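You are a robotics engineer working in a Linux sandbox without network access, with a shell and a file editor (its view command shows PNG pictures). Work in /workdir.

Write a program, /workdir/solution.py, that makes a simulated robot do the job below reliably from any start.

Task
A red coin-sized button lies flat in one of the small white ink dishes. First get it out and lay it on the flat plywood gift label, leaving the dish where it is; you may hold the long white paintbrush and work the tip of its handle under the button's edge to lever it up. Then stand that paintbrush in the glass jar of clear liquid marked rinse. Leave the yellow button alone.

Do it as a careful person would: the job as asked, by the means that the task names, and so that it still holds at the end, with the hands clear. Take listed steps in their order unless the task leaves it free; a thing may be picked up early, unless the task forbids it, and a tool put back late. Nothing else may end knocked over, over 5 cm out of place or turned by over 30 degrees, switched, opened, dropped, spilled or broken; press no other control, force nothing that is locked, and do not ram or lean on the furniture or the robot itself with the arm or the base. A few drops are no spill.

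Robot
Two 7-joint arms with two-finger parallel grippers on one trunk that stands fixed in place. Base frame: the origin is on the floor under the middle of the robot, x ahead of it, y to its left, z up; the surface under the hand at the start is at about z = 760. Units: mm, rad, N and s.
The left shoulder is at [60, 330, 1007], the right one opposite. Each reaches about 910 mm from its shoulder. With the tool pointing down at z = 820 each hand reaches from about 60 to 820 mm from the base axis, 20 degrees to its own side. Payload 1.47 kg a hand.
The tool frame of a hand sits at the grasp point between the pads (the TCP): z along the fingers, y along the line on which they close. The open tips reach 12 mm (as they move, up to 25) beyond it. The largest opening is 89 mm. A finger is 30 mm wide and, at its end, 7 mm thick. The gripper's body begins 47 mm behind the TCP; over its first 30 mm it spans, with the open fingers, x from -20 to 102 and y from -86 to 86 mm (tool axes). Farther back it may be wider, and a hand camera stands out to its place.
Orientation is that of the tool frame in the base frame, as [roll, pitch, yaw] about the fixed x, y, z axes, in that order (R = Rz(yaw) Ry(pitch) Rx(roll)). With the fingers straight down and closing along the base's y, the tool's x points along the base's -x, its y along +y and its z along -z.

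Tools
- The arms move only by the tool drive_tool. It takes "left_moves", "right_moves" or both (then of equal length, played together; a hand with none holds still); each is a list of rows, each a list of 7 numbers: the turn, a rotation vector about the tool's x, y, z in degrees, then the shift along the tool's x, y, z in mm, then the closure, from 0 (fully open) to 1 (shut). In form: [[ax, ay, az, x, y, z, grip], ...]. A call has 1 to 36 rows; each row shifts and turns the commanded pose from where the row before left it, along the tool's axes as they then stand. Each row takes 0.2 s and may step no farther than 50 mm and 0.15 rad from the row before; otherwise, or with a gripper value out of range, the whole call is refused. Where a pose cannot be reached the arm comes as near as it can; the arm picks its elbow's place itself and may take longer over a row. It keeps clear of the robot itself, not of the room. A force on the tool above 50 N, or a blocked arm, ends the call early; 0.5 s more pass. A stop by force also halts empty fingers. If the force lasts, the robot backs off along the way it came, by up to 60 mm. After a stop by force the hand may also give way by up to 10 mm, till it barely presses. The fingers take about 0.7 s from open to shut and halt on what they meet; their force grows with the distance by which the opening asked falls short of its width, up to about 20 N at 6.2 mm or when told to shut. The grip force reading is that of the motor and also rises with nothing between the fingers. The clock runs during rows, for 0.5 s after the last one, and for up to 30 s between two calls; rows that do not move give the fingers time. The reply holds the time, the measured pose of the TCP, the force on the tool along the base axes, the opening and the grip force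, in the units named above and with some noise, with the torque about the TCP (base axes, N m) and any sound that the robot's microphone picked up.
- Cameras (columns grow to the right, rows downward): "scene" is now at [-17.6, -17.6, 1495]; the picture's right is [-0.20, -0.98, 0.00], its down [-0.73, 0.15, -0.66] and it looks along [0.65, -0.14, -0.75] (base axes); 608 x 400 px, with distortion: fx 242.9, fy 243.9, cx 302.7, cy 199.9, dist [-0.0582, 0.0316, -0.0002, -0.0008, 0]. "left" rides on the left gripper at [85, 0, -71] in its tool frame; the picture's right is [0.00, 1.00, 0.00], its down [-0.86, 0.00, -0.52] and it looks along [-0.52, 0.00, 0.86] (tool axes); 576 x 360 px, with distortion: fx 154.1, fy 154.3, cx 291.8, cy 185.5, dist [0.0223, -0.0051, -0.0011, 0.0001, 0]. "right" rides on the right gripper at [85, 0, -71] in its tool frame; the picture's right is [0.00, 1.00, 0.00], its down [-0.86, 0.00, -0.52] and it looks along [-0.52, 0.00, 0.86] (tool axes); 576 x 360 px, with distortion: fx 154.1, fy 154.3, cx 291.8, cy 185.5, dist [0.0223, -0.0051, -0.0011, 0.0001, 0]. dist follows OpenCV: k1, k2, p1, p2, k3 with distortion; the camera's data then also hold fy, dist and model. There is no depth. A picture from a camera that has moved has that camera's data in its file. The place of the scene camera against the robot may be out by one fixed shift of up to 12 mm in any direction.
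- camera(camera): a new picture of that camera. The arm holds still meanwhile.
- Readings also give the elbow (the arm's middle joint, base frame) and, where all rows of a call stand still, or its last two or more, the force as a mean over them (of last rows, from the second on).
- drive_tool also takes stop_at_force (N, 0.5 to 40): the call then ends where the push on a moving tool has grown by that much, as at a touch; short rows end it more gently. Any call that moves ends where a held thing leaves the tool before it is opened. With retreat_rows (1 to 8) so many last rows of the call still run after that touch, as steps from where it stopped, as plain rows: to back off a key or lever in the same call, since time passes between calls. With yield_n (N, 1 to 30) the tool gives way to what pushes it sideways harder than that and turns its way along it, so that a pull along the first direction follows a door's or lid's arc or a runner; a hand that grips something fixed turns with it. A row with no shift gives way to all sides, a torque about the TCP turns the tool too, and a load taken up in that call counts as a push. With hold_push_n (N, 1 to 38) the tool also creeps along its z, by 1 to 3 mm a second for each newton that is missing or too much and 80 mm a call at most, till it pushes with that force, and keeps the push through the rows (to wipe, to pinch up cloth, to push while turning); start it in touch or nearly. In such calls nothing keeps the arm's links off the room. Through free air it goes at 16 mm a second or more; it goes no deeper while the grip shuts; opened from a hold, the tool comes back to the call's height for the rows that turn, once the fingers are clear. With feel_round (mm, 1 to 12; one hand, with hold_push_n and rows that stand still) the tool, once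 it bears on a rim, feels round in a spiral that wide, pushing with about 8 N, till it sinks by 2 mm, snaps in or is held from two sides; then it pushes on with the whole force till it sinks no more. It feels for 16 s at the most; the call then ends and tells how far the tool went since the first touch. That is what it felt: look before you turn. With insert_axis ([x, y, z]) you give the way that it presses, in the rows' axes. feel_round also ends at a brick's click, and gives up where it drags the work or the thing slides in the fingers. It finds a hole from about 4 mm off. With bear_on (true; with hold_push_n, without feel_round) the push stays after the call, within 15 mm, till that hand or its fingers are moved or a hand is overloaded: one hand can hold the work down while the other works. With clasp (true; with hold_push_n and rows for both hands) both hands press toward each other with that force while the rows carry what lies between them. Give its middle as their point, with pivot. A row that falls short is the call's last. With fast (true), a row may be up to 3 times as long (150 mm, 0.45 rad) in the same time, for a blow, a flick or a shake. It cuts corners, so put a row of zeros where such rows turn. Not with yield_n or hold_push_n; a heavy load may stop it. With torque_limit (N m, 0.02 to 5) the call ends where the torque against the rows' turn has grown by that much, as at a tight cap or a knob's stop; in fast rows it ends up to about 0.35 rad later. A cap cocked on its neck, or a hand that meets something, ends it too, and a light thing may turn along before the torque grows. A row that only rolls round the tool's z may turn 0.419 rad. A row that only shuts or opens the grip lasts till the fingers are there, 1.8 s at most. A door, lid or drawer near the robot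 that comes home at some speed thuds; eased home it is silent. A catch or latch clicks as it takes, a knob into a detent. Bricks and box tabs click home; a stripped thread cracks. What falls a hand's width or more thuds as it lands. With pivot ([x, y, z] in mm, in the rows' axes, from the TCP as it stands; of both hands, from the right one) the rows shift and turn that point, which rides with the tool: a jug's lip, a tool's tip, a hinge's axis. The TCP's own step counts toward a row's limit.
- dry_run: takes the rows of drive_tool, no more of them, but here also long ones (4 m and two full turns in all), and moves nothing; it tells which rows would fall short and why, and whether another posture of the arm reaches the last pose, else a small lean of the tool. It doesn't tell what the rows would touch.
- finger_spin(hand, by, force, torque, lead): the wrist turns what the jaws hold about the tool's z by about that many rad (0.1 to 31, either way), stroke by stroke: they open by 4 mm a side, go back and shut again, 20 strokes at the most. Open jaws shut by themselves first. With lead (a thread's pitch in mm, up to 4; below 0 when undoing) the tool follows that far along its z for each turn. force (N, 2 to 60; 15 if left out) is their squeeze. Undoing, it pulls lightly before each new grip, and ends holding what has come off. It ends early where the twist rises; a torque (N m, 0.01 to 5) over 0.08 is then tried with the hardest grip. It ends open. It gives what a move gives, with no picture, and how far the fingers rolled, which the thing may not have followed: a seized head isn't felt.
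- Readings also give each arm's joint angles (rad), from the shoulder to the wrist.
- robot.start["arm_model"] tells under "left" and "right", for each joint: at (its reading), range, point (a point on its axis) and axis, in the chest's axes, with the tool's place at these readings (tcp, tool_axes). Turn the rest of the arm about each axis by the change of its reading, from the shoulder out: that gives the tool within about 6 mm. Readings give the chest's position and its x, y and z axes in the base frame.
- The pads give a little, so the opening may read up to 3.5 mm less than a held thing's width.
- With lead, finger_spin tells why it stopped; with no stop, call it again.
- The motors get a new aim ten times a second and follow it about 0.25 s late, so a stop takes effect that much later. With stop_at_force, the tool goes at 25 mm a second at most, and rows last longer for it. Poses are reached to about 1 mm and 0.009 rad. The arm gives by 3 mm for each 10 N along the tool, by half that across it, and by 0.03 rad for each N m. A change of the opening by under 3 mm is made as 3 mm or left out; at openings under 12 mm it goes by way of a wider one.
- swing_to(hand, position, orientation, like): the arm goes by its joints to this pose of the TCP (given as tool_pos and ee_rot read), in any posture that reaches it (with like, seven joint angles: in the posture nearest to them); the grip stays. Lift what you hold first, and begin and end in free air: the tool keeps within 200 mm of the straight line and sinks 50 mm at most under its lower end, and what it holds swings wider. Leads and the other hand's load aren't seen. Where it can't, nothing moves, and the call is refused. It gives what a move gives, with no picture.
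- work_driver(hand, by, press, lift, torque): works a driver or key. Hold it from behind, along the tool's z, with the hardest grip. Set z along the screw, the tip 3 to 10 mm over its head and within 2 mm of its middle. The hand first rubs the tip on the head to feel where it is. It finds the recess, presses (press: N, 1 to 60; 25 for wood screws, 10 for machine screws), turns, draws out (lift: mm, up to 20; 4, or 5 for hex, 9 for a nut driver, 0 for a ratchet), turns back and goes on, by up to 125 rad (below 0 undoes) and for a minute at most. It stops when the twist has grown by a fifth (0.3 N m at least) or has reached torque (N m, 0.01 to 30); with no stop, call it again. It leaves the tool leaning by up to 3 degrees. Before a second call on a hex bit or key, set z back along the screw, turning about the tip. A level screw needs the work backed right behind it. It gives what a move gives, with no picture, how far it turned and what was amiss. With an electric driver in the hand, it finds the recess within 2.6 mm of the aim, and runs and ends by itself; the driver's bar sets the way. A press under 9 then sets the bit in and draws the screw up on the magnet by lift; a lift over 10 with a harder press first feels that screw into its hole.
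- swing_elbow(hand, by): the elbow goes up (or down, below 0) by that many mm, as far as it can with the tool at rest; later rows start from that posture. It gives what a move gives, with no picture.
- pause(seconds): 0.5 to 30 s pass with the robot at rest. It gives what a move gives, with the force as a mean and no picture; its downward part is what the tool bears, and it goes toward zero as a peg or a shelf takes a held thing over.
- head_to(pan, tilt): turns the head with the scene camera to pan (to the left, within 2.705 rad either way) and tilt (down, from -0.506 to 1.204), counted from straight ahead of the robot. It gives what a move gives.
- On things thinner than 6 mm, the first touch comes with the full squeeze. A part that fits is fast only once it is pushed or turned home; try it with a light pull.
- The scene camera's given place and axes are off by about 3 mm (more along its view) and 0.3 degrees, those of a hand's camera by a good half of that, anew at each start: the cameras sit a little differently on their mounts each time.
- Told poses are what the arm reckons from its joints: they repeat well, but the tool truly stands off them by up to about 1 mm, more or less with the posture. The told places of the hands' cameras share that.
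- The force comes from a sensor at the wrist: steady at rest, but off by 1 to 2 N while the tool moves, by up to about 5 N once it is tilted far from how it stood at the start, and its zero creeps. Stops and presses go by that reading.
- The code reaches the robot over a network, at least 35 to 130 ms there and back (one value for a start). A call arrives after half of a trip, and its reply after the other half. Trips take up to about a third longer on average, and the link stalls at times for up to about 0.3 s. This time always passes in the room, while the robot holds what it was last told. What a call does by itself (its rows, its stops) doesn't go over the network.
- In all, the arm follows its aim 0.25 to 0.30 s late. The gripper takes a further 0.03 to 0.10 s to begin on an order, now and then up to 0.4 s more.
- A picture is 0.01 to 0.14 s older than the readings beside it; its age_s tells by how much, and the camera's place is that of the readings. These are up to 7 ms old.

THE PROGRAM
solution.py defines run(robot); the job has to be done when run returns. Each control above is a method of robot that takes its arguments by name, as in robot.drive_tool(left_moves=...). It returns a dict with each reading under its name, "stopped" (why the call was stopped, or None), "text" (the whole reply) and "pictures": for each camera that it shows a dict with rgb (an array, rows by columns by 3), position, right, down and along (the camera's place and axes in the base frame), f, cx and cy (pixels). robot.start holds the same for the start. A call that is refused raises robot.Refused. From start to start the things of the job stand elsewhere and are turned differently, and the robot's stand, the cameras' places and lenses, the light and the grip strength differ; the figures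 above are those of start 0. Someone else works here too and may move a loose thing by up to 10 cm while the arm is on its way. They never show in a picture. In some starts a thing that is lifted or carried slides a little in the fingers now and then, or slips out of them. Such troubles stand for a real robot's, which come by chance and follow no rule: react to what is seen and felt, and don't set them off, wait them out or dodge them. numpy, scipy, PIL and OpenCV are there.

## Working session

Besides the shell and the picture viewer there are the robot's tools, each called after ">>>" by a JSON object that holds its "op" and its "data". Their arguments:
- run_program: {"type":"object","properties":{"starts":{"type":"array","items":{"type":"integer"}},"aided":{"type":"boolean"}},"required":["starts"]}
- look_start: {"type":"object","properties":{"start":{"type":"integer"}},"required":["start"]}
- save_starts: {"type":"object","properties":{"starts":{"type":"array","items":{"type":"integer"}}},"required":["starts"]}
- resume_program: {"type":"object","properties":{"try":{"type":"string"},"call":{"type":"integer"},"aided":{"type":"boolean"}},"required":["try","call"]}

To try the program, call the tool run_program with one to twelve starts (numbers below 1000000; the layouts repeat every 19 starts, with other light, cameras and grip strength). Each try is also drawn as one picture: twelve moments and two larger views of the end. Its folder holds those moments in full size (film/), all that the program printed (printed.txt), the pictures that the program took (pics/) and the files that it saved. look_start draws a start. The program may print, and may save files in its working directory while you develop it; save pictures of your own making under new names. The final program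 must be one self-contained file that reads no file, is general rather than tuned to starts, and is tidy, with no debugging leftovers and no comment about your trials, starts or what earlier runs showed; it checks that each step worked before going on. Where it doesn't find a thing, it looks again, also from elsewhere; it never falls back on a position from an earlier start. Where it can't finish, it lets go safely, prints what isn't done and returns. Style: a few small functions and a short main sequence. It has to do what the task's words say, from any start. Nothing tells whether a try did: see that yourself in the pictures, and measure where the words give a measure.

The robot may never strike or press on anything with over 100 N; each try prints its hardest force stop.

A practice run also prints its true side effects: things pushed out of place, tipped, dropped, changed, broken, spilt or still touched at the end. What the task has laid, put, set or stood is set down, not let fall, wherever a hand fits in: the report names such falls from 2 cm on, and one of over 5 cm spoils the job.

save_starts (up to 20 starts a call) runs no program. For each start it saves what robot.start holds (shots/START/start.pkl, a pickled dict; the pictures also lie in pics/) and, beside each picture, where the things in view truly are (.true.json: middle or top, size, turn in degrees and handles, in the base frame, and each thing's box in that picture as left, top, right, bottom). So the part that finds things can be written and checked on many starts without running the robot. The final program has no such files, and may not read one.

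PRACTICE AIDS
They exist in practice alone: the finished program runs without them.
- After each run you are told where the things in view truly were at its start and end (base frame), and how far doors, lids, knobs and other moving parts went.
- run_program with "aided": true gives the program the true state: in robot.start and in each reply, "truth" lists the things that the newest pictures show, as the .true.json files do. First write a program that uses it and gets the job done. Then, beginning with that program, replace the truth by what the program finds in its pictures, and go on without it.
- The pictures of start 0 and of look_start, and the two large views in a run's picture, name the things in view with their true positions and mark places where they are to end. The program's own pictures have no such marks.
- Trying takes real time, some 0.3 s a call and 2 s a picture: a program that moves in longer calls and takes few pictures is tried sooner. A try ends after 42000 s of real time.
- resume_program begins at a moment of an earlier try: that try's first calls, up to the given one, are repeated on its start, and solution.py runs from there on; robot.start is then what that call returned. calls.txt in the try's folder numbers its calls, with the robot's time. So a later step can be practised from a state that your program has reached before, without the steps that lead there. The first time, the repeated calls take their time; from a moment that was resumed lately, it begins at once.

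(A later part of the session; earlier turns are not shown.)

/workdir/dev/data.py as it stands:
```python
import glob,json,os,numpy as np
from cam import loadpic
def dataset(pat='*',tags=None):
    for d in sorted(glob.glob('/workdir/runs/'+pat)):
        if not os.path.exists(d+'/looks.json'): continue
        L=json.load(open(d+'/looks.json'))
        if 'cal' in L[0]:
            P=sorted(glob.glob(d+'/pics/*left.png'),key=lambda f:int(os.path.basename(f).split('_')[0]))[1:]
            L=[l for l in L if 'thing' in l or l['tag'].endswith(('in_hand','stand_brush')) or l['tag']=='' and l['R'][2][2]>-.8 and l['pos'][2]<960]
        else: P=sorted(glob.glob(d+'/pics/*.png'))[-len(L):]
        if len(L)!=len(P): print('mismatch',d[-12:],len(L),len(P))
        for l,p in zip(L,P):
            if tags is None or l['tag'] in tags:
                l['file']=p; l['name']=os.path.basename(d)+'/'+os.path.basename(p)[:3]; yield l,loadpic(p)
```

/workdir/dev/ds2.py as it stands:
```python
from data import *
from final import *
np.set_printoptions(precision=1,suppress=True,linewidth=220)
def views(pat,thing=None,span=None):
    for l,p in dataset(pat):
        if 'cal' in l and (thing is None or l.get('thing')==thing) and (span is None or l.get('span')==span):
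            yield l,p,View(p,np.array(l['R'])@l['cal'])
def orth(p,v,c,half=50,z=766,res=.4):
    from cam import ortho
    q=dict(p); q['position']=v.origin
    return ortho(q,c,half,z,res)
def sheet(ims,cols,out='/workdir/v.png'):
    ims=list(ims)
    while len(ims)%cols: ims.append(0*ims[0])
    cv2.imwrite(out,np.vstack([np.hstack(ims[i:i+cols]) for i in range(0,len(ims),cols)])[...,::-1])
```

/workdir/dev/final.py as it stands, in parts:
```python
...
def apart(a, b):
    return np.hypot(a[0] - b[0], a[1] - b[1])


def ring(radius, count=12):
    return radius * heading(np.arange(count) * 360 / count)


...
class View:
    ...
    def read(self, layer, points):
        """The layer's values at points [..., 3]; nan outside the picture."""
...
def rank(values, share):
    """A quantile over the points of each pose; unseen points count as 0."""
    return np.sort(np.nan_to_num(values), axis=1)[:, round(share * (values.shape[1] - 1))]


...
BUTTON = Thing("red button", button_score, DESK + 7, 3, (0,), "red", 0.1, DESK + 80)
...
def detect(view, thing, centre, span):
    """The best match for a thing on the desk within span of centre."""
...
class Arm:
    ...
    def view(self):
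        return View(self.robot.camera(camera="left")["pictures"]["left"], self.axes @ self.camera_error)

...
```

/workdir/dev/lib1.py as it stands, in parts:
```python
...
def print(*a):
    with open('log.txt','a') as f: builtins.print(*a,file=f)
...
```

```bash
cd /workdir; cat dev/final.py
```

```text
"""Lay the red button on the plywood label, then stand the white brush in the rinse jar.

The left hand does the job and finds things with its own camera. Lengths are in mm, angles in degrees.
"""
from collections import namedtuple
from contextlib import suppress

import cv2
import numpy as np
from scipy.ndimage import map_coordinates
from scipy.spatial.transform import Rotation

DESK = 760.0
UP = np.array([0.0, 0.0, 1.0])
CLEAR = DESK + 255      # height of the fingertips for wide looks, above everything
STATIONS = [(540, 15, 30), (340, 220, 15), (380, -20, 30), (540, -140, 30), (460, 220, 30), (380, 300, 0)]  # x, y, lean
TIP = 25.0              # how far the nearly shut fingertips reach beyond the TCP
FULL_OPENING = 89.0
SHOULDER = np.array([60.0, 330.0, 1007.0])
STRETCH = (190, 644)    # the span from shoulder to wrist that the elbow allows
MATCH = 0.42            # the least score that counts as having seen a thing
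SLIDE = 15              # the longest way that the button is slid without a new look
ATTEMPTS = 12


class Setback(Exception):
    """A step did not work."""


def require(condition, complaint):
    if not condition:
        raise Setback(complaint)


# ---------------------------------------------------------------- geometry

def rotation(roll, pitch, yaw):
    return Rotation.from_euler("xyz", [roll, pitch, yaw], degrees=True).as_matrix()


def wrap(angle):
    return (angle + 180) % 360 - 180


def direction(way):
    return np.degrees(np.arctan2(way[1], way[0]))


def heading(angle):
    a = np.radians(angle)
    return np.stack([np.cos(a), np.sin(a), 0 * a], axis=-1)


def at_height(point, z):
    return np.array([point[0], point[1], z], float)


def apart(a, b):
    return np.hypot(a[0] - b[0], a[1] - b[1])


def ring(radius, count=12):
    return radius * heading(np.arange(count) * 360 / count)


def grid(*ranges):
    return np.stack(np.meshgrid(*ranges, indexing="ij"), axis=-1).reshape(-1, len(ranges))


def placed(at, axis, shape):
    """A flat shape's points (along, across), laid out at each of many poses: [pose, point, 3]."""
    return at[:, None] + np.asarray(shape, float) @ np.stack([axis, np.cross(UP, axis)], axis=1)


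# ---------------------------------------------------------------- seeing

class View:
    """A picture, balanced on the white desk, whose layers can be read at points of the base frame."""

    def __init__(self, picture, shift=0):
        self.camera, self.origin = picture, np.array(picture["position"]) + shift
        rgb = picture["rgb"].astype(np.float32)
        pixels = rgb[:len(rgb) // 2].reshape(-1, 3)
        level = pixels.sum(axis=1)
        white = np.median(pixels[level >= np.percentile(level, 60)], axis=0)
        r, g, b = cv2.split(cv2.GaussianBlur(rgb, (0, 0), 0.6) / white)
        self.layers = {
            "light": g,
            "dark": np.clip(0.6 - g, 0, None),
            "red": (r - g - abs(g - b)) / (r + 0.1),
            "tan": np.clip(1 - np.hypot(g / (r + 0.01) - 0.87, b / (r + 0.01) - 0.68) / 0.25, 0, 1),
            "brown": r - b,
            "bristle": np.clip(0.6 - g, 0, None) * np.clip((r - b) / 0.04, 0, 1),
            "pink": r - g,
            "glass": np.clip(g - r, -0.04, 0.12) * (g > 0.45),
        }

    def read(self, layer, points):
        """The layer's values at points [..., 3]; nan outside the picture."""
        c = self.camera
        x, y, z = ((points - self.origin).reshape(-1, 3) @ np.c_[c["right"], c["down"], c["along"]]).T
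        z = np.where(z > 0.4 * np.hypot(x, y), z, np.nan)
        x, y = x / z, y / z
        k1, k2, p1, p2, k3 = c["dist"]
        rr = x * x + y * y
        k = 1 + rr * (k1 + rr * (k2 + rr * k3))
        u = c["cx"] + c["f"] * (x * k + 2 * p1 * x * y + p2 * (rr + 2 * x * x))
        v = c["cy"] + c["fy"] * (y * k + 2 * p2 * x * y + p1 * (rr + 2 * y * y))
        values = map_coordinates(self.layers[layer], np.nan_to_num([v, u], nan=-9), order=1, cval=np.nan)
        return values.reshape(points.shape[:-1])


def rank(values, share):
    """A quantile over the points of each pose; unseen points count as 0."""
    return np.sort(np.nan_to_num(values), axis=1)[:, round(share * (values.shape[1] - 1))]


def peak(poses, scores, share):
    """The middle of the poses that reach this share of the best score."""
    weights = np.clip(scores - share * scores.max(), 0, None) + 1e-12
    return weights @ poses / weights.sum()


def button_score(view, at, axis):
    """A red disc with no red around it."""
    inside, outside = (view.read("red", at[:, None] + ring(r)) for r in (8.5, 15.5))
    return (rank(inside, 0.1) - rank(outside, 0.9)) / 0.4


def label_score(view, at, axis):
    """A rectangle of plywood with no plywood around it."""
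    edge = np.r_[grid([-0.7, -0.35, 0, 0.35, 0.7], [-1, 1]), grid([-1, 1], [-0.3, 0.3])]
    inside, outside = (view.read("tan", placed(at, axis, edge * size)) for size in ((39, 19), (52, 32)))
    return rank(inside, 0.15) - rank(outside, 0.95)


def jar_score(view, at, axis):
    """A greenish rim above a greenish disc of liquid."""
    rim, beyond = (view.read("glass", at[:, None] + ring(r, 24) + 65 * UP) for r in (31.3, 37))
    liquid, around = (view.read("glass", at[:, None] + ring(r) + 28 * UP) for r in (25, 52))
    return np.clip(rank(rim - beyond, 0.35) / 0.02, 0, None) * np.clip((rank(liquid, 0.45) - rank(around, 0.6)) / 0.03, 0, 1)


def dish_score(view, at, axis):
    """A white rim around a darker pool."""
    rim, pool = (view.read("light", at[:, None] + ring(r, 24)) for r in (37.5, 32.5))
    return rank(rim - pool, 0.25) / 0.3


def brush_score(view, at, axis):
    """A white handle, a black ferrule with its middle at the pose, and brown bristles, along axis."""
    def along(layer, places, side=0):
        return view.read(layer, placed(at, axis, [(x, side) for x in places]))
    head = (-17, -8, 0, 8, 17, 27, 35)
    handle = rank(along("light", (-24, -35, -50, -70)), 0)
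    sides = np.minimum(rank(along("light", head, 9), 0.6), rank(along("light", head, -9), 0.6))
    contrast = np.minimum(handle, sides) - along("light", head).max(axis=1)
    bristles = along("brown", (25, 29, 33)).mean(axis=1) - along("brown", (-12, 0, 12)).mean(axis=1).clip(-0.02)
    return np.nan_to_num(np.minimum(contrast, 3 * bristles)) / 0.6


# A thing is sought at its height, on a grid of steps and yaws, where its layer exceeds the cue.
# The fingertips stand at hover for a close look at it, and when they carry it.
Thing = namedtuple("Thing", "name score height step yaws layer cue hover")
BUTTON = Thing("red button", button_score, DESK + 7, 3, (0,), "red", 0.1, DESK + 80)
LABEL = Thing("plywood label", label_score, DESK + 3, 6, range(0, 180, 12), "brown", 0.1, DESK + 80)
JAR = Thing("rinse jar", jar_score, DESK, 3, (0,), "light", 0, DESK + 115)
BRUSH = Thing("white brush", brush_score, DESK + 8, 2.5, range(0, 360, 6), "dark", 0.1, DESK + 115)
DISH = Thing("ink dish", dish_score, DESK + 15, 1.5, (0,), "light", 0, None)
Sighting = namedtuple("Sighting", "at yaw score")


def detect(view, thing, centre, span):
    """The best match for a thing on the desk within span of centre."""
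    def scores(poses):
        return thing.score(view, np.c_[poses[:, :2], np.full(len(poses), thing.height)], heading(poses[:, 2]))
    steps = np.arange(-span, span + 1, thing.step)
    spots = grid(centre[0] + steps, centre[1] + steps, [thing.height])
    spots = spots[(spots[:, 0] > 200) & (spots[:, 0] < 880) & (view.read(thing.layer, spots) > thing.cue)]
    if not len(spots):
        return Sighting(centre, 0, 0)
    layers = [np.c_[spots[:, :2], np.full(len(spots), yaw)] for yaw in thing.yaws]
    best = np.concatenate(layers)[np.concatenate([scores(poses) for poses in layers]).argmax()]
    fine = np.linspace(-2, 2, 17)
    poses = best + grid(fine * thing.step, fine * thing.step, fine * 3 if len(thing.yaws) > 1 else [0])
    match = scores(poses)
    x, y, yaw = peak(poses, match, 0.75)
    return Sighting(np.array([x, y, thing.height]), yaw, match.max())


def camera_error(view, position, axes):
    """How far the hand camera sits from its told place (tool axes), by the outline of the open fingertips."""
    outline = np.array([(16, 51, z, 0, 1, 0) for z in (-3, 0, 3, 6)] + [(16, y, 8.8, 0, 0, 1) for y in (47, 48, 49, 50)])
    points, outward = np.hsplit(np.r_[outline, outline * [1, -1, 1, 1, -1, 1]], 2)
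    shifts = grid(*[np.arange(-7, 7.1, 0.4)] * 3)
    inner, outer = (view.read("dark", position + (points + side * outward - shifts[:, None]) @ axes.T) for side in (-1, 1))
    return peak(shifts, (inner - outer).mean(axis=1), 0.92)


def brush_in_hand(arm):
    """The held brush's tip (tool axes) and its pitch away from the palm, by the three edges along its head."""
    view = arm.view()
    poses = grid(np.arange(-30, 30, 0.25), np.arange(-30, 40, 0.5))

    def point(poses, along, radius=0):
        axis, back = (heading(poses[..., 1] + turn)[..., [0, 2, 1]] for turn in (0, -90))
        return np.array([0, 0, 21.5]) + (poses[..., :1] + along) * axis + radius * back

    def edge(layer, outside, inside, radius):
        low, high = (view.read(layer, arm.position + point(poses, x, radius) @ arm.axes.T) for x in (outside, inside))
        return np.clip(np.nan_to_num(high - low), 0, None)
    match = np.sqrt(edge("dark", 40.5, 43.5, 4.5) * edge("brown", 80.5, 83.5, 4.5)) * (0.3 + 2 * edge("bristle", 108, 105, 0))
    require(match.max() > 0.1, "the brush sits badly in the hand")
    best = peak(poses, match, 0.8)
    return point(best, 106), best[1]


# ---------------------------------------------------------------- moving

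def bearing(point):
    return direction(point - SHOULDER)


def stretch(position, axes):
    """The span from shoulder to wrist that a pose needs. A pose is (position of the TCP, tool axes)."""
    span = position - 247 * axes[:, 2] - SHOULDER
    along = span @ axes[:, 2]
    return np.hypot(along, np.linalg.norm(span - along * axes[:, 2]) - 76)


def within_reach(position, axes):
    return position - max(0, stretch(position, axes) - STRETCH[1]) * heading(bearing(position))


def lean_for(point, wanted=0):
    """The outward lean of the hand, nearest to the wanted one, with which the fingertips reach a point."""
    for lean in sorted(np.arange(-30, 60, 0.5), key=lambda lean: abs(lean - wanted)):
        axes = rotation(180, -lean, bearing(point))
        if STRETCH[0] < stretch(point - TIP * axes[:, 2], axes) < STRETCH[1] - 1:
            return lean
    raise Setback("a place is out of reach")


def hand_pose(point, turn=0, lean=0):
    """The fingertips at a point, with the camera on the far side of the hand or turned away from there."""
    axes = rotation(0, -lean_for(point, lean), bearing(point)) @ rotation(180, 0, turn)
    return point - TIP * axes[:, 2], axes


class Arm:
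    """The left arm with its gripper and camera."""

    def __init__(self, robot):
        self.robot, self.reply = robot, robot.start
        self.opening = FULL_OPENING
        self.taken_at = None    # the pose at which the thing in the hand was picked up
        self.seen = {}          # where each thing was last known to be
        self.dishes = []        # the dishes that were last seen around the button
        self.pinches = []       # where the fingers have gone for the button so far
        self.camera_error = camera_error(View(robot.start["pictures"]["left"]), self.position, self.axes)

    @property
    def position(self):
        return np.array(self.reply["left_tool_pos"])

    @property
    def axes(self):
        return rotation(*np.degrees(self.reply["left_ee_rot"]))

    @property
    def tips(self):
        return self.position + TIP * self.axes[:, 2]

    @property
    def width(self):
        return self.reply["left_gripper_width"]

    def squeezes(self, force):
        return self.reply["left_finger_force"] > force and self.width > 3

    def view(self):
        return View(self.robot.camera(camera="left")["pictures"]["left"], self.axes @ self.camera_error)

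    def rows(self, position, axes, step=30):
        """Rows to a pose that keep within reach and turn the wrist the way its range allows."""
        def angles(position, axes, twist):
            roll, pitch, yaw = Rotation.from_matrix(axes).as_euler("xyz", degrees=True)
            middle = bearing(position) + twist
            return np.array([roll % 360, pitch, middle + wrap(yaw - middle)])
        start = angles(self.position, self.axes, np.degrees(self.reply["left_joint angles"][6]))
        swing, way = angles(position, axes, 0) - start, position - self.position
        count = int(max(np.linalg.norm(way) / step, abs(swing).sum() / 8)) + 1
        rows, here, frame = [], self.position, self.axes
        for share in np.arange(1, count + 1) / count:
            turned = rotation(*(start + share * swing))
            there = within_reach(self.position + share * way, turned) if share < 1 else position
            turn = Rotation.from_matrix(frame.T @ turned).as_rotvec(degrees=True)
            rows.append(np.r_[turn, frame.T @ (there - here), 1 - self.opening / FULL_OPENING].tolist())
            here, frame = there, turned
        return rows

    def drive(self, rows, **options):
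        self.reply = self.robot.drive_tool(left_moves=rows, **options)
        closed_on_nothing = not self.squeezes(4) and self.width < self.opening + 1
        if self.taken_at is not None and (closed_on_nothing or "left the tool" in str(self.reply["stopped"])):
            self.taken_at = None
            raise Setback("the held thing slipped out")

    def move(self, position, axes, step=30, **options):
        """Head for a pose; tells whether the way was free."""
        rows = self.rows(position, axes, step)
        for first in range(0, len(rows), 36):
            self.drive(rows[first:first + 36], **options)
            if self.reply["stopped"]:
                return False
        return True

    def go(self, position, axes):
        require(self.move(position, axes) and np.linalg.norm(self.position - position) < 10, "the arm fell short")

    def shift(self, by, step=30, **options):
        return self.move(self.position + by, self.axes, step, **options)

    def grip(self, opening):
        self.opening = opening
        self.drive([[0, 0, 0, 0, 0, 0, 1 - opening / FULL_OPENING]])

    def touch(self, depth):
        """Sink slowly until the hand meets something."""
        self.shift(-depth * UP, 0.6, stop_at_force=1.5)

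    def land(self, position, axes, height=60):
        """Come down on a pose from above, and go on from there until the hand meets something."""
        self.go(position + height * UP, axes)
        if self.move(position, axes, 5, stop_at_force=4):
            self.touch(20)

    def rise(self, height):
        """Take the fingertips up to a height, slowly at first."""
        if self.tips[2] < DESK + 15:
            self.shift(14 * UP, 3)
        if self.tips[2] < height:
            self.move(within_reach(self.position + (height - self.tips[2]) * UP, self.axes), self.axes)


# ---------------------------------------------------------------- finding, picking up and setting down

def look_pose(thing, sighting):
    """The hand above a thing: over the brush's balance point, and beside the jar, which a held brush would hide."""
    point = at_height(sighting.at, thing.hover)
    if thing is BRUSH:
        point -= 60 * heading(sighting.yaw)
        return hand_pose(point, np.clip(wrap(sighting.yaw - bearing(point)), -165, 165))
    return hand_pose(point + (70 if thing is JAR else 0) * heading(bearing(point) + 90))


def candidates(arm, thing):
    """Where a thing may be: where it was last, then whatever is most like it from each station."""
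    if thing in arm.seen:
        yield arm.seen[thing]
    for x, y, lean in STATIONS:
        arm.go(*hand_pose(np.array([x, y, CLEAR]), lean=lean))
        yield detect(arm.view(), thing, (x, y), 450)


def find(arm, thing):
    """Hover over a thing and give its place, once a close look has found it right under the hand."""
    for sighting in candidates(arm, thing):
        for _ in range(4):
            if sighting.score < MATCH:
                break
            arm.go(*look_pose(thing, sighting))
            expected, sighting = sighting, detect(arm.view(), thing, sighting.at, 130)
            if sighting.score >= MATCH and apart(sighting.at, expected.at) < 12:
                arm.seen[thing] = sighting
                return sighting
    raise Setback(f"the {thing.name} was not found")


def pick_up(arm, position, axes, width):
    """Land the fingers on both sides of a thing of this width and pinch it; tells whether they have it."""
    arm.land(position, axes)
    surface = arm.position[2]
    # The fingers close in small steps and just clear of the surface, so that they drag no dish along.
    for _ in range(3):
        if arm.position[2] < surface + 0.65:
            arm.shift((surface + 0.9 - arm.position[2]) * UP)
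    while arm.opening - 3.1 > width + 0.3 and not arm.squeezes(4):
        arm.grip(arm.opening - 3.1)
    arm.touch(3)
    while arm.opening > 0 and arm.width > width - 3.5 and not arm.squeezes(12):
        arm.grip(max(arm.opening - 3.1, 0))
    if arm.squeezes(12) and abs(arm.width - width) < 3.5:
        arm.taken_at = arm.position, arm.axes
    else:
        arm.grip(arm.width + 4)
    return arm.taken_at is not None


def let_go(arm):
    arm.taken_at = None
    arm.grip(arm.width + 2.7)


def set_down(arm, position, axes):
    """Lower the held thing until it rests at about this pose, and leave it there."""
    arm.land(position + 10 * UP, axes, 20)
    let_go(arm)
    arm.shift(UP)
    arm.grip(arm.opening + 3.5)
    arm.rise(BUTTON.hover)


def withdraw(arm):
    """Put back what the hand still holds, and take the hand up clear of everything."""
    with suppress(Setback, arm.robot.Refused):
        if arm.taken_at is not None:
            position, axes = arm.taken_at
            arm.rise(DESK + 200)
            arm.go(within_reach(position + 120 * UP, axes), axes)
            set_down(arm, position, axes)
    with suppress(Setback, arm.robot.Refused):
        arm.rise(CLEAR)


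# ---------------------------------------------------------------- making room for the fingers

def dishes_near(view, point):
    sightings = [detect(view, DISH, point + corner, 38) for corner in grid([-37, 37], [-37, 37], [0])]
    return [dish.at for dish in sightings if dish.score >= MATCH]


def platform_near(view, point):
    """Points on the pink stamping platform, if that stands beside the point."""
    around = at_height(point, DESK + 16) + np.concatenate([ring(radius, 36) for radius in (21, 25, 29)])
    pink = view.read("pink", around) > 0.18
    return around[pink & (pink.mean() < 0.5)]


def footprint(sighting, along, across):
    return placed(sighting.at[None], heading(sighting.yaw)[None], grid(along, across))[0]


def room(spot, obstacles):
    return np.hypot(*(obstacles - spot)[:, :2].T).min()


def roomier_spot(spot, obstacles):
    """The spot itself if the fingers have room round a button there, or else a short way on toward more room."""
    if room(spot, obstacles) < 31:
        for _ in range(SLIDE):
            if room(spot, obstacles) < 34.3:
                spot = max(spot + ring(1, 36), key=lambda step: room(step, obstacles))
    return spot


def slide(arm, point, way, in_dish=False):
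    """Drag a thing along under the shut fingertips, which reach only a little behind and beside the point.

    In a dish only their edge presses, on the button's middle, since a button that tips takes the dish along.
    """
    point = at_height(point, DESK + 20)
    if in_dish:
        position, axes = hand_pose(point, lean=32)
        position += 15 * axes[:, 0]
    else:
        point += 7 * heading(direction(way))
        position, axes = hand_pose(point, wrap(2 * (direction(way) - bearing(point))) / 2, lean_for(point + way))
    arm.grip(0)
    arm.land(position, axes)
    if arm.tips[2] - 15 * arm.axes[2, 0] < DESK + 13.5:
        arm.shift(way, 2, hold_push_n=2.5)
    arm.rise(BUTTON.hover)


def free_button(arm):
    """Find the button; slide it on while something is in the fingers' way, or pinches there have not held."""
    label, jar = find(arm, LABEL), find(arm, JAR)
    plywood = footprint(label, range(-45, 46, 2), range(-25, 26, 2))
    for _ in range(6):
        brush = footprint(find(arm, BRUSH), range(-182, 45, 3), [0])
        button = goal = find(arm, BUTTON).at
        view = arm.view()
        dishes = dishes_near(view, button)
        arm.dishes = dishes or arm.dishes
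        obstacles = [brush, jar.at + ring(36, 72)] + ([dish + ring(35, 72) for dish in dishes] or [platform_near(view, button)])
        if room(button, plywood) > 2:
            obstacles.append(plywood)
            if sum(apart(button, pinch) < SLIDE for pinch in arm.pinches) > 1:
                goal = button + SLIDE * heading(direction(label.at - button))
        goal = roomier_spot(goal, np.concatenate(obstacles))
        if apart(goal, button) < 2.5:
            return button
        slide(arm, button, goal - button, in_dish=any(apart(button, dish) < 30 for dish in dishes))
    return find(arm, BUTTON).at


def free_brush(arm):
    """Find the brush; draw it on along its length while a dish is in the fingers' way."""
    for _ in range(3):
        arm.grip(26.5)
        brush = find(arm, BRUSH)
        fingers = footprint(brush, range(-75, -44, 5), [-21, 21])
        if all(room(dish, fingers) > 41 for dish in arm.dishes):
            return brush
        slide(arm, brush.at, 25 * heading(brush.yaw))
    raise Setback("a dish leaves no room to take the brush")


# ---------------------------------------------------------------- the button

def button_pose(point, turn, lean):
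    """A leaning hand holds the button toward the low corners of its fingers."""
    return hand_pose(point + np.clip(lean, -7, 7) * heading(bearing(point)), turn, lean)


def carry_button(arm, turn, lean):
    """Carry the button over the label; low, so that it cannot fall far, unless the jar stands by the way."""
    label = arm.seen[LABEL]
    low = room(arm.seen[JAR].at, np.linspace(arm.tips, label.at, 50)) > 80
    height = DESK + 33 if low else BUTTON.hover
    arm.rise(height)
    arm.go(*button_pose(at_height(label.at, height), turn, lean))
    plywood = arm.view().read("tan", footprint(label, range(-40, 41, 5), range(-20, 21, 5))[None])
    return label if rank(plywood, 0.5)[0] > 0.3 else find(arm, LABEL)


def lay_button(arm):
    """Pinch the button by its edge, now and then from another side, and lay it on the label."""
    button = at_height(free_button(arm), DESK + 18)
    arm.pinches.append(button)
    lean = lean_for(button)
    turn = 90 if lean == 0 and len(arm.pinches) % 3 == 0 else 0
    arm.grip(31)
    require(pick_up(arm, *button_pose(button, turn, lean), 24), "the button could not be picked up")
    label = arm.seen[BUTTON] = carry_button(arm, turn, lean)
    set_down(arm, *button_pose(label.at, turn, lean))
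    require(apart(find(arm, LABEL).at, find(arm, BUTTON).at) < 13, "the button does not lie on the label")


# ---------------------------------------------------------------- the brush

def jar_poses(jar, tip, pitch, roll, azimuth):
    """The poses with the held brush, bristles down and slanting toward azimuth, above the jar and in it."""
    axes = rotation(180 + roll, 57, azimuth) @ rotation(0, pitch, 0)
    return [(jar + out * heading(azimuth) + up * UP - axes @ tip, axes) for out, up in ((3, 90), (20, 8))]


def jar_approach(arm, jar, tip, pitch):
    """The roll and azimuth for the brush that suit the arm best."""
    def strain(way):
        stretches = [stretch(*pose) for pose in jar_poses(jar, tip, pitch, *way)]
        return abs(way[0]) + 0.2 * abs(abs(way[1] - bearing(jar)) - 90) + 5 * max(0, max(stretches) - 620)
    for way in sorted(grid(range(-60, 61, 20), bearing(jar) + np.arange(-140, 141, 20)), key=strain)[:20]:
        rows = arm.rows(*jar_poses(jar, tip, pitch, *way)[0])
        if "short" not in arm.robot.dry_run(left_moves=rows[:36])["text"]:
            return way
    raise Setback("the jar is out of reach")


def brush_stands(view, jar, azimuth):
    """Whether the black ferrule shows in the upper middle of the jar."""
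    window = jar + grid(range(36, 61, 2), range(-9, 10)) @ np.array([UP, heading(azimuth + 90)])
    return rank(view.read("dark", window[None]), 0.9)[0] > 0.16


def stand_brush(arm):
    """Take the brush at its balance point, lower its bristles to the jar's floor and let it lean on the rim."""
    position, axes = look_pose(BRUSH, free_brush(arm))
    require(pick_up(arm, position + (DESK + 18 - BRUSH.hover) * UP, axes, 10), "the brush could not be picked up")
    del arm.seen[BRUSH]
    arm.rise(BRUSH.hover)
    jar = find(arm, JAR).at
    roll, azimuth = jar_approach(arm, jar, *brush_in_hand(arm))
    for _ in range(2):
        above, inside = jar_poses(jar, *brush_in_hand(arm), roll, azimuth)
        arm.go(*above)
    arm.move(*inside, 8, stop_at_force=3)
    require(arm.position[2] < inside[0][2] + 15, "the brush did not go into the jar")
    let_go(arm)
    arm.grip(30)
    arm.shift(-70 * arm.axes[:, 2])
    require(brush_stands(arm.view(), jar, azimuth), "the brush does not stand in the jar")


# ---------------------------------------------------------------- the job

def achieve(step, arm):
    """Try a step until it has worked; tells whether it has."""
    for _ in range(ATTEMPTS):
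        try:
            step(arm)
            return True
        except (Setback, arm.robot.Refused) as setback:
            print(f"Setback: {setback}.")
            withdraw(arm)
    return False


def run(robot):
    arm = Arm(robot)
    robot.swing_to(hand="right", position=[200, -600, 1080], orientation=[np.pi, 0, np.pi / 2],
                   like=robot.start["right_joint angles"])
    if not achieve(lay_button, arm):
        print("Not done: the button is not on the label, and the brush is not in the jar.")
    elif not achieve(stand_brush, arm):
        print("Not done: the brush is not in the jar.")
    withdraw(arm)
```

```bash
cd /workdir; ls; ls dev; cat dev/mk.sh; diff dev/final_r026.py dev/final.py
```

```text
dev
pics
runs
shots
solution.py
start0
v.png
aided1.py
aided2.py
b1.py
base.py
bq.py
cal.py
cal2.py
cam.py
cov.py
cov0.py
cov2.py
data.py
dn.py
dn2.py
dn3.py
drops.py
ds2.py
ev.py
ev2.py
evf.py
exp1.py
exp2.py
exp3.py
exp4.py
final.py
final_r014.py
final_r018.py
final_r026.py
grasp.py
hand2.py
hand3.py
hand4.py
hand5.py
hand6.py
j1.py
kin.py
lg.sh
lib1.py
lib2.py
mk.sh
mont.py
moves.py
p1.py
p2.py
pl.sh
seq.py
shim.py
show.py
slides.py
slips.py
stress.py
tags.py
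vis.py
cd /workdir; cat dev/final.py dev/shim.py $1 > solution.py; python3 -c "import solution"
332c332
<     def land(self, position, axes):
---
>     def land(self, position, axes, height=60):
334c334
<         self.go(position + 60 * UP, axes)
---
>         self.go(position + height * UP, axes)
391c391
<     while arm.opening > width - 9 and not arm.squeezes(12):
---
>     while arm.opening > 0 and arm.width > width - 3.5 and not arm.squeezes(12):
407c407
<     arm.land(position + 10 * UP, axes)
---
>     arm.land(position + 10 * UP, axes, 20)
516a517,527
> def carry_button(arm, turn, lean):
>     """Carry the button over the label; low, so that it cannot fall far, unless the jar stands by the way."""
>     label = arm.seen[LABEL]
>     low = room(arm.seen[JAR].at, np.linspace(arm.tips, label.at, 50)) > 80
>     height = DESK + 33 if low else BUTTON.hover
>     arm.rise(height)
>     arm.go(*button_pose(at_height(label.at, height), turn, lean))
>     plywood = arm.view().read("tan", footprint(label, range(-40, 41, 5), range(-20, 21, 5))[None])
>     return label if rank(plywood, 0.5)[0] > 0.3 else find(arm, LABEL)
> 
> 
525,526c536
<     arm.rise(BUTTON.hover)
<     label = arm.seen[BUTTON] = find(arm, LABEL)
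---
>     label = arm.seen[BUTTON] = carry_button(arm, turn, lean)
```

```bash
cd /workdir; cat dev/bq.py; cat dev/shim.py; cat dev/drops.py; ls runs | tail -15; cat dev/lg.sh dev/pl.sh
```

```text
from ds2 import *
def mk(q):
    def sc(view, at, axis):
        inside, outside = (view.read("red", at[:, None] + ring(r)) for r in (8.5, 15.5))
        return (rank(inside, 0.1) - rank(outside, q)) / 0.4
    return BUTTON._replace(score=sc)
Q=(.9,.72,.55); F={q:[] for q in Q}; k=0
for l,p,v in views('026_start105','btn'):
    if l['n']>445 and k<6: k+=1; print(l['n'],l['span'],[round(float(detect(v,mk(q),np.array([717,19,767]),20).score),2) for q in Q],end='; ')
print()
for pat in('011*','015_start[15]*','016*','026_start2','026_start13'):
  for i,(l,p,v) in enumerate(views(pat)):
    if i%3 or 'btn' not in l['truth']: continue
    # hide the true button
    red=v.layers['red']; s=detect(v,BUTTON,np.array(l['pos']),450)
    for q in Q:
        T=mk(q); sc=T.score
        def hid(view,at,axis): return sc(view,at,axis)*((np.hypot(*(at-s.at)[:,:2].T)>25) if s.score>.42 else 1)
        d=detect(v,T._replace(score=hid),np.array(l['pos']),450); F[q].append((round(float(d.score),2),d.at[:2].round().astype(int).tolist()))
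for q in Q: print(q,len(F[q]),sorted(F[q])[-5:])


# ======== dev shim
import json, inspect
NAMES={'red two-hole button':'btn','white filbert brush':'brush','plywood gift label':'label','rinse jar':'jar','dish of thinned peach ink':'dish','yellow two-hole button':'yel'}
T={}; LOOKS=[]
np.set_printoptions(precision=1,suppress=True,linewidth=250)
def log(*a):
    with open('log.txt','a') as f: print(*a,file=f)
def note(rep):
    ch=[]
    for o in rep.get('truth',[]):
        n=NAMES.get(o['name'])
        if n:
            v=([int(x) for x in o['centre']],int(o['yaw']),o['tilt'])
            if T.get(n)!=v: ch.append(f'{n}{v}')
            T[n]=v
    if ch: log('      T',*ch)
def where(): return '/'.join([f.function for f in inspect.stack(0)[2:] if f.function in FUNCS][::-1][-3:])
FUNCS={k for k,v in list(globals().items()) if callable(v)}|{'rise','touch','grip','land'}
FUNCS-={'run','require','achieve','stand_brush','lay_button'}
class Spy:
    def __init__(s,robot): s.r=robot; s.Refused=robot.Refused; s.start=robot.start; s.n=0; s.last=robot.start; note(robot.start)
    def drive_tool(s,**kw):
        r=s.r.drive_tool(**kw); s.n+=1; side='left' if 'left_moves' in kw else 'right'
        if side=='left': s.last=r
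        snd=[l for l in r['text'].split('\n') if 'sound' in l or 'hear' in l]
        st=r['stopped'] or ''; st='TOUCH' if 'force on the tool changed' in st else st[:70]
        log(s.n,r['time_s'],where(),np.array(r[side+'_tool_pos']),np.degrees(r[side+'_ee_rot']).round().astype(int),'w',r[side+'_gripper_width'],r[side+'_finger_force'],'F',np.array(r[side+'_ft_force']),st,*snd)
        note(r); return r
    def camera(s,**kw):
        r=s.r.camera(**kw); s.n+=1; note(r); l=s.last
        LOOKS.append(dict(tag=where(),n=s.n,truth=dict(T),pos=l['left_tool_pos'],R=rotation(*np.degrees(l['left_ee_rot'])).tolist(),w=l['left_gripper_width'],cal=CALS[0].tolist(),q=l['left_joint angles'])); json.dump(LOOKS,open('looks.json','w'))
        return r
    def swing_to(s,**kw):
        r=s.r.swing_to(**kw); s.n+=1; log(s.n,r['time_s'],'swing',r['right_tool_pos'],r['right_elbow'],r['right_joint angles']); return r
    def dry_run(s,**kw):
        r=s.r.dry_run(**kw); s.n+=1; log(s.n,'dry',r['text'][:14]+r['text'][-150:].split('(')[-1] if 'short' in r['text'] else 'ok'); return r
CALS=[]
_ce=camera_error
def camera_error(*a):
    CALS.append(_ce(*a)); log('cal',CALS[-1]); return CALS[-1]
_det=detect
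def detect(view,thing,centre,span):
    s=_det(view,thing,centre,span); n={BUTTON.name:'btn',LABEL.name:'label',JAR.name:'jar',BRUSH.name:'brush',DISH.name:'dish'}[thing.name]; e=''
    if n in T:
        g=np.array(T[n][0])+(68.5*heading(T[n][1]-90) if n=='brush' else 0); e=np.array(s.at[:2])-g[:2]
    LOOKS[-1].update(thing=n,span=span); json.dump(LOOKS,open('looks.json','w'))
    log('   SEE',n,span,round(s.score,2),np.array(s.at[:2]),round(s.yaw),'err',e); return s
_bih=brush_in_hand
def brush_in_hand(arm):
    r=_bih(arm); log('   HAND',r[0],round(r[1],1)); return r
_req=require
def require(c,m):
    if not c: log('!!! SETBACK',m)
    _req(c,m)
_run=run
def run(robot):
    _run(Spy(robot))
    note(robot.camera(camera='scene')); log('END',T)

# ======== random drops
def run(robot):
    robot = Spy(robot); arm = Arm(robot); rng = np.random.default_rng(int(abs(robot.start['left_tool_pos'][0] * 10)) + SEED)
    robot.swing_to(hand="right", position=[200, -600, 1080], orientation=[np.pi, 0, np.pi / 2], like=robot.start["right_joint angles"])
    home = find(arm, BUTTON).at; label = find(arm, LABEL).at; counts = {'slide': 0}
    global slide
    _slide = slide
    def slide(*a, **k): counts['slide'] += 1; _slide(*a, **k)
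    def drop(arm):
        button = at_height(free_button(arm), DESK + 18); lean = lean_for(button); arm.grip(31)
        require(pick_up(arm, *button_pose(button, 0, lean), 24), 'miss'); arm.rise(BUTTON.hover)
        s = max(0, rng.uniform(-0.5, 1)) ** 1.5
        point = at_height(home + s * (label - home) + rng.uniform(0, 22) * heading(rng.uniform(0, 360)), BUTTON.hover)
        arm.go(*hand_pose(point, rng.uniform(-40, 40), lean + rng.uniform(0, 25)))
        if s == 0: arm.shift(-rng.uniform(0, 40) * UP)
        arm.taken_at = None; arm.grip(30)
    import io, contextlib
    for cycle in range(CYCLES):
        out = io.StringIO()
        with contextlib.redirect_stdout(out):
            achieve(drop, arm); withdraw(arm); note(robot.camera(camera='scene')); log('PLACED', cycle)
            arm.pinches = []; counts['slide'] = 0; arm.seen[BUTTON] = Sighting(home, 0, 1); n0 = robot.n
            try: at = find(arm, BUTTON).at; t = T['btn']
            except Setback: at = home; t = ('?', 0, 0)
            ok = achieve(lay_button, arm)
        print(f"{cycle}@{n0} {(at - home)[:2].round().astype(int).tolist()}{'' if t[2] % 180 < 3 or t[2] % 180 > 177 else t} s{counts['slide']} p{len(arm.pinches)} d{min([apart(d, home) for d in arm.dishes], default=0):.0f}{'' if ok else ' FAIL'}", end=' | ')
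        if not ok: break
    else: print('brush', achieve(stand_brush, arm))
    withdraw(arm); note(robot.camera(camera='scene')); log('END', T)
018_start104
018_start105
018_start106
019_start105
020_start105
021_start105
022_start105
023_start105
024_start105
025_start105
026_start104
026_start105
026_start13
026_start15
026_start2
sed 's/  */ /g; s/\[ /[/g; s/ \]/]/g; s/\.\([] ]\)/\1/g; s/stand_brush\///; s/lay_button\///' /workdir/runs/$1/log.txt | cut -c1-140
sh /workdir/dev/lg.sh $1 | sed -n "/${2:-PLACED}/,\$p" | python3 -c "
import sys,re
T={};out=[]
for s in sys.stdin:
    if s.startswith(' T'):
        for n,p in re.findall(r'(\w+)\((\[.*?\])',s):
            if n in T and n!='btn' and T[n]!=p: out.append(n+p)
            T[n]=p
    elif 'the held' in s or 'limit' in s: out.append('SLIP@'+s.split()[0])
    elif 'SETBACK' in s: out.append('\n'+s.strip())
    elif re.search('land(/touch)? .*TOUCH',s): out.append('\n'+s.split()[0]+' '+('slide' if 'slide' in s else 'set' if 'set_down' in s else 'pinch')+' '+' '.join(re.findall(r'\[.*?\]',s)[:2])+' btn'+T.get('btn',''))
    elif s.startswith('END'): out.append('\n'+s[:60])
print(' '.join(out).replace(', ',','))"
```

```bash
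cd /workdir/dev; cat ds2.py | head -30; cat > bq2.py <<'EOF'
from ds2 import *
def mk(q):
    def sc(view, at, axis):
        inside, beside, beyond = (view.read("red", at[:, None] + ring(r)) for r in (8.5, 15.5, q[1]))
        return (rank(inside, 0.1) - np.maximum(rank(beside, q[0]), rank(beyond, q[2]))) / 0.4
    return BUTTON._replace(score=sc)
Q=((.9,15.5,.9),(.72,26,.9),(.72,30,1),(.8,15.5,.8)); F={q:[] for q in Q}; G={q:[] for q in Q}; k=0
for l,p,v in views('026_start105','btn'):
    if l['n']>445 and k<6: k+=1; print(l['n'],l['span'],[round(float(detect(v,mk(q),np.array([717,19,767]),20).score),2) for q in Q],end='; ')
print()
for pat in('011*','015_start[15]*','016*','026_start2','026_start13'):
  for i,(l,p,v) in enumerate(views(pat)):
    if i%3 or 'btn' not in l['truth']: continue
    red=v.layers['red']; s=detect(v,BUTTON,np.array(l['pos']),450)
    for q in Q:
        T=mk(q); sc=T.score
        def hid(view,at,axis): return sc(view,at,axis)*((np.hypot(*(at-s.at)[:,:2].T)>25) if s.score>.42 else 1)
        d=detect(v,T._replace(score=hid),np.array(l['pos']),450); F[q].append((round(float(d.score),2),d.at[:2].round().astype(int).tolist()))
        if s.score>.42:
            d=detect(v,T,s.at,15); G[q].append((round(float(d.score-s.score),2),round(float(s.score),2),round(float(apart(d.at,s.at)),1)))
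for q in Q: print(q,len(F[q]),sorted(F[q])[-4:],sorted(G[q])[:3],max(g[2] for g in G[q]))
EOF
time python3 bq2.py
```

```text
from data import *
from final import *
np.set_printoptions(precision=1,suppress=True,linewidth=220)
def views(pat,thing=None,span=None):
    for l,p in dataset(pat):
        if 'cal' in l and (thing is None or l.get('thing')==thing) and (span is None or l.get('span')==span):
            yield l,p,View(p,np.array(l['R'])@l['cal'])
def orth(p,v,c,half=50,z=766,res=.4):
    from cam import ortho
    q=dict(p); q['position']=v.origin
    return ortho(q,c,half,z,res)
def sheet(ims,cols,out='/workdir/v.png'):
    ims=list(ims)
    while len(ims)%cols: ims.append(0*ims[0])
    cv2.imwrite(out,np.vstack([np.hstack(ims[i:i+cols]) for i in range(0,len(ims),cols)])[...,::-1])
447 130 [-0.07, 0.18, 0.18, 0.08]; 449 450 [0.85, 0.88, 0.88, 0.86]; 451 130 [0.2, 0.62, 0.62, 0.5]; 453 450 [0.0, 0.0, 0.0, 0.0]; 455 450 [0.68, 0.79, 0.79, 0.77]; 457 130 [0.23, 0.66, 0.66, 0.53]; 
(0.9, 15.5, 0.9) 229 [(0.22, [496, 180]), (0.34, [853, -219]), (0.35, [854, -219]), (0.41, [515, 168])] [(-0.05, 0.86, 0.3), (-0.04, 0.84, 0.1), (-0.03, 0.78, 0.0)] 0.3
(0.72, 26, 0.9) 229 [(0.49, [343, -79]), (0.49, [809, -211]), (0.53, [845, 64]), (0.54, [337, -81])] [(-0.29, 0.65, 0.1), (-0.12, 1.34, 0.1), (-0.12, 1.43, 0.1)] 1.7
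(0.72, 30, 1) 229 [(0.49, [342, -78]), (0.49, [343, -79]), (0.53, [845, 64]), (0.54, [337, -81])] [(-0.26, 0.65, 0.4), (-0.16, 1.43, 0.1), (-0.15, 1.34, 0.1)] 1.7
(0.8, 15.5, 0.8) 229 [(0.43, [335, -81]), (0.44, [336, -81]), (0.49, [337, -80]), (0.52, [515, 168])] [(-0.05, 0.86, 0.3), (-0.01, 0.93, 0.0), (-0.01, 1.33, 0.0)] 0.9
real	0m25.225s
user	0m24.773s
sys	0m0.407s
```

```bash
cd /workdir/dev; cat > bq3.py <<'EOF'
from ds2 import *
def sc(view, at, axis):
    inside, outside = (view.read("red", at[:, None] + ring(r)) for r in (8.5, 15.5))
    return (rank(inside, 0.1) - rank(outside, 0.8)) / 0.4
T=BUTTON._replace(score=sc); F=[]; ims=[]
for pat in('011*','015_start*','016*','026_start2','026_start13'):
  for i,(l,p,v) in enumerate(views(pat)):
    if 'btn' not in l['truth']: continue
    s=detect(v,T,np.array(l['pos']),450); b=np.array(l['truth']['btn'][0])
    def hid(view,at,axis): return sc(view,at,axis)*((np.hypot(*(at-s.at)[:,:2].T)>25) if s.score>.42 and apart(s.at,b)<30 else 1)
    d=detect(v,T._replace(score=hid),np.array(l['pos']),450)
    if d.score>.38 and apart(d.at,b)>30:
        F.append((round(float(d.score),2),d.at[:2].round().astype(int).tolist(),int(apart(d.at,l['pos'])),int(l['pos'][2])))
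        if len(ims)<12: ims.append(orth(p,v,d.at,50,767,.5))
print(len(F),sorted(F)[-16:]); sheet(ims,6)
EOF
time python3 bq3.py
```

```text
7 [(0.39, [772, 155], 265, 864), (0.41, [853, -219], 327, 898), (0.42, [854, -219], 333, 897), (0.61, [803, -261], 336, 901), (0.7, [804, -262], 336, 898), (0.7, [804, -262], 336, 898), (0.72, [803, -262], 335, 898)]
real	0m25.323s
user	0m25.005s
sys	0m0.448s
```

View /workdir/v.png

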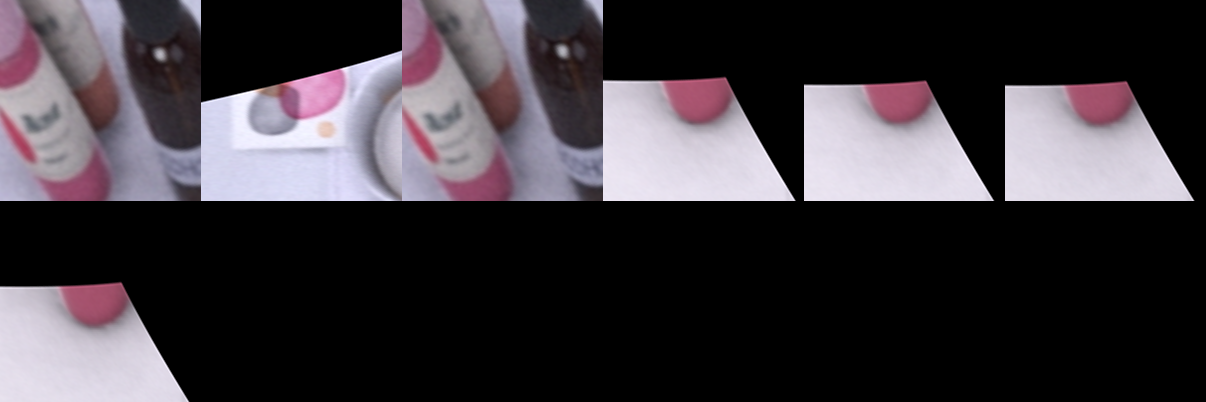

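```bash
cd /workdir; sed -i 's/rank(inside, 0.1) - rank(outside, 0.9)) \/ 0.4/rank(inside, 0.1) - rank(outside, 0.8)) \/ 0.4/' dev/final.py; grep -n "rank(outside, 0.8)" dev/final.py; sh dev/mk.sh
```

```text
127:    return (rank(inside, 0.1) - rank(outside, 0.8)) / 0.4
```

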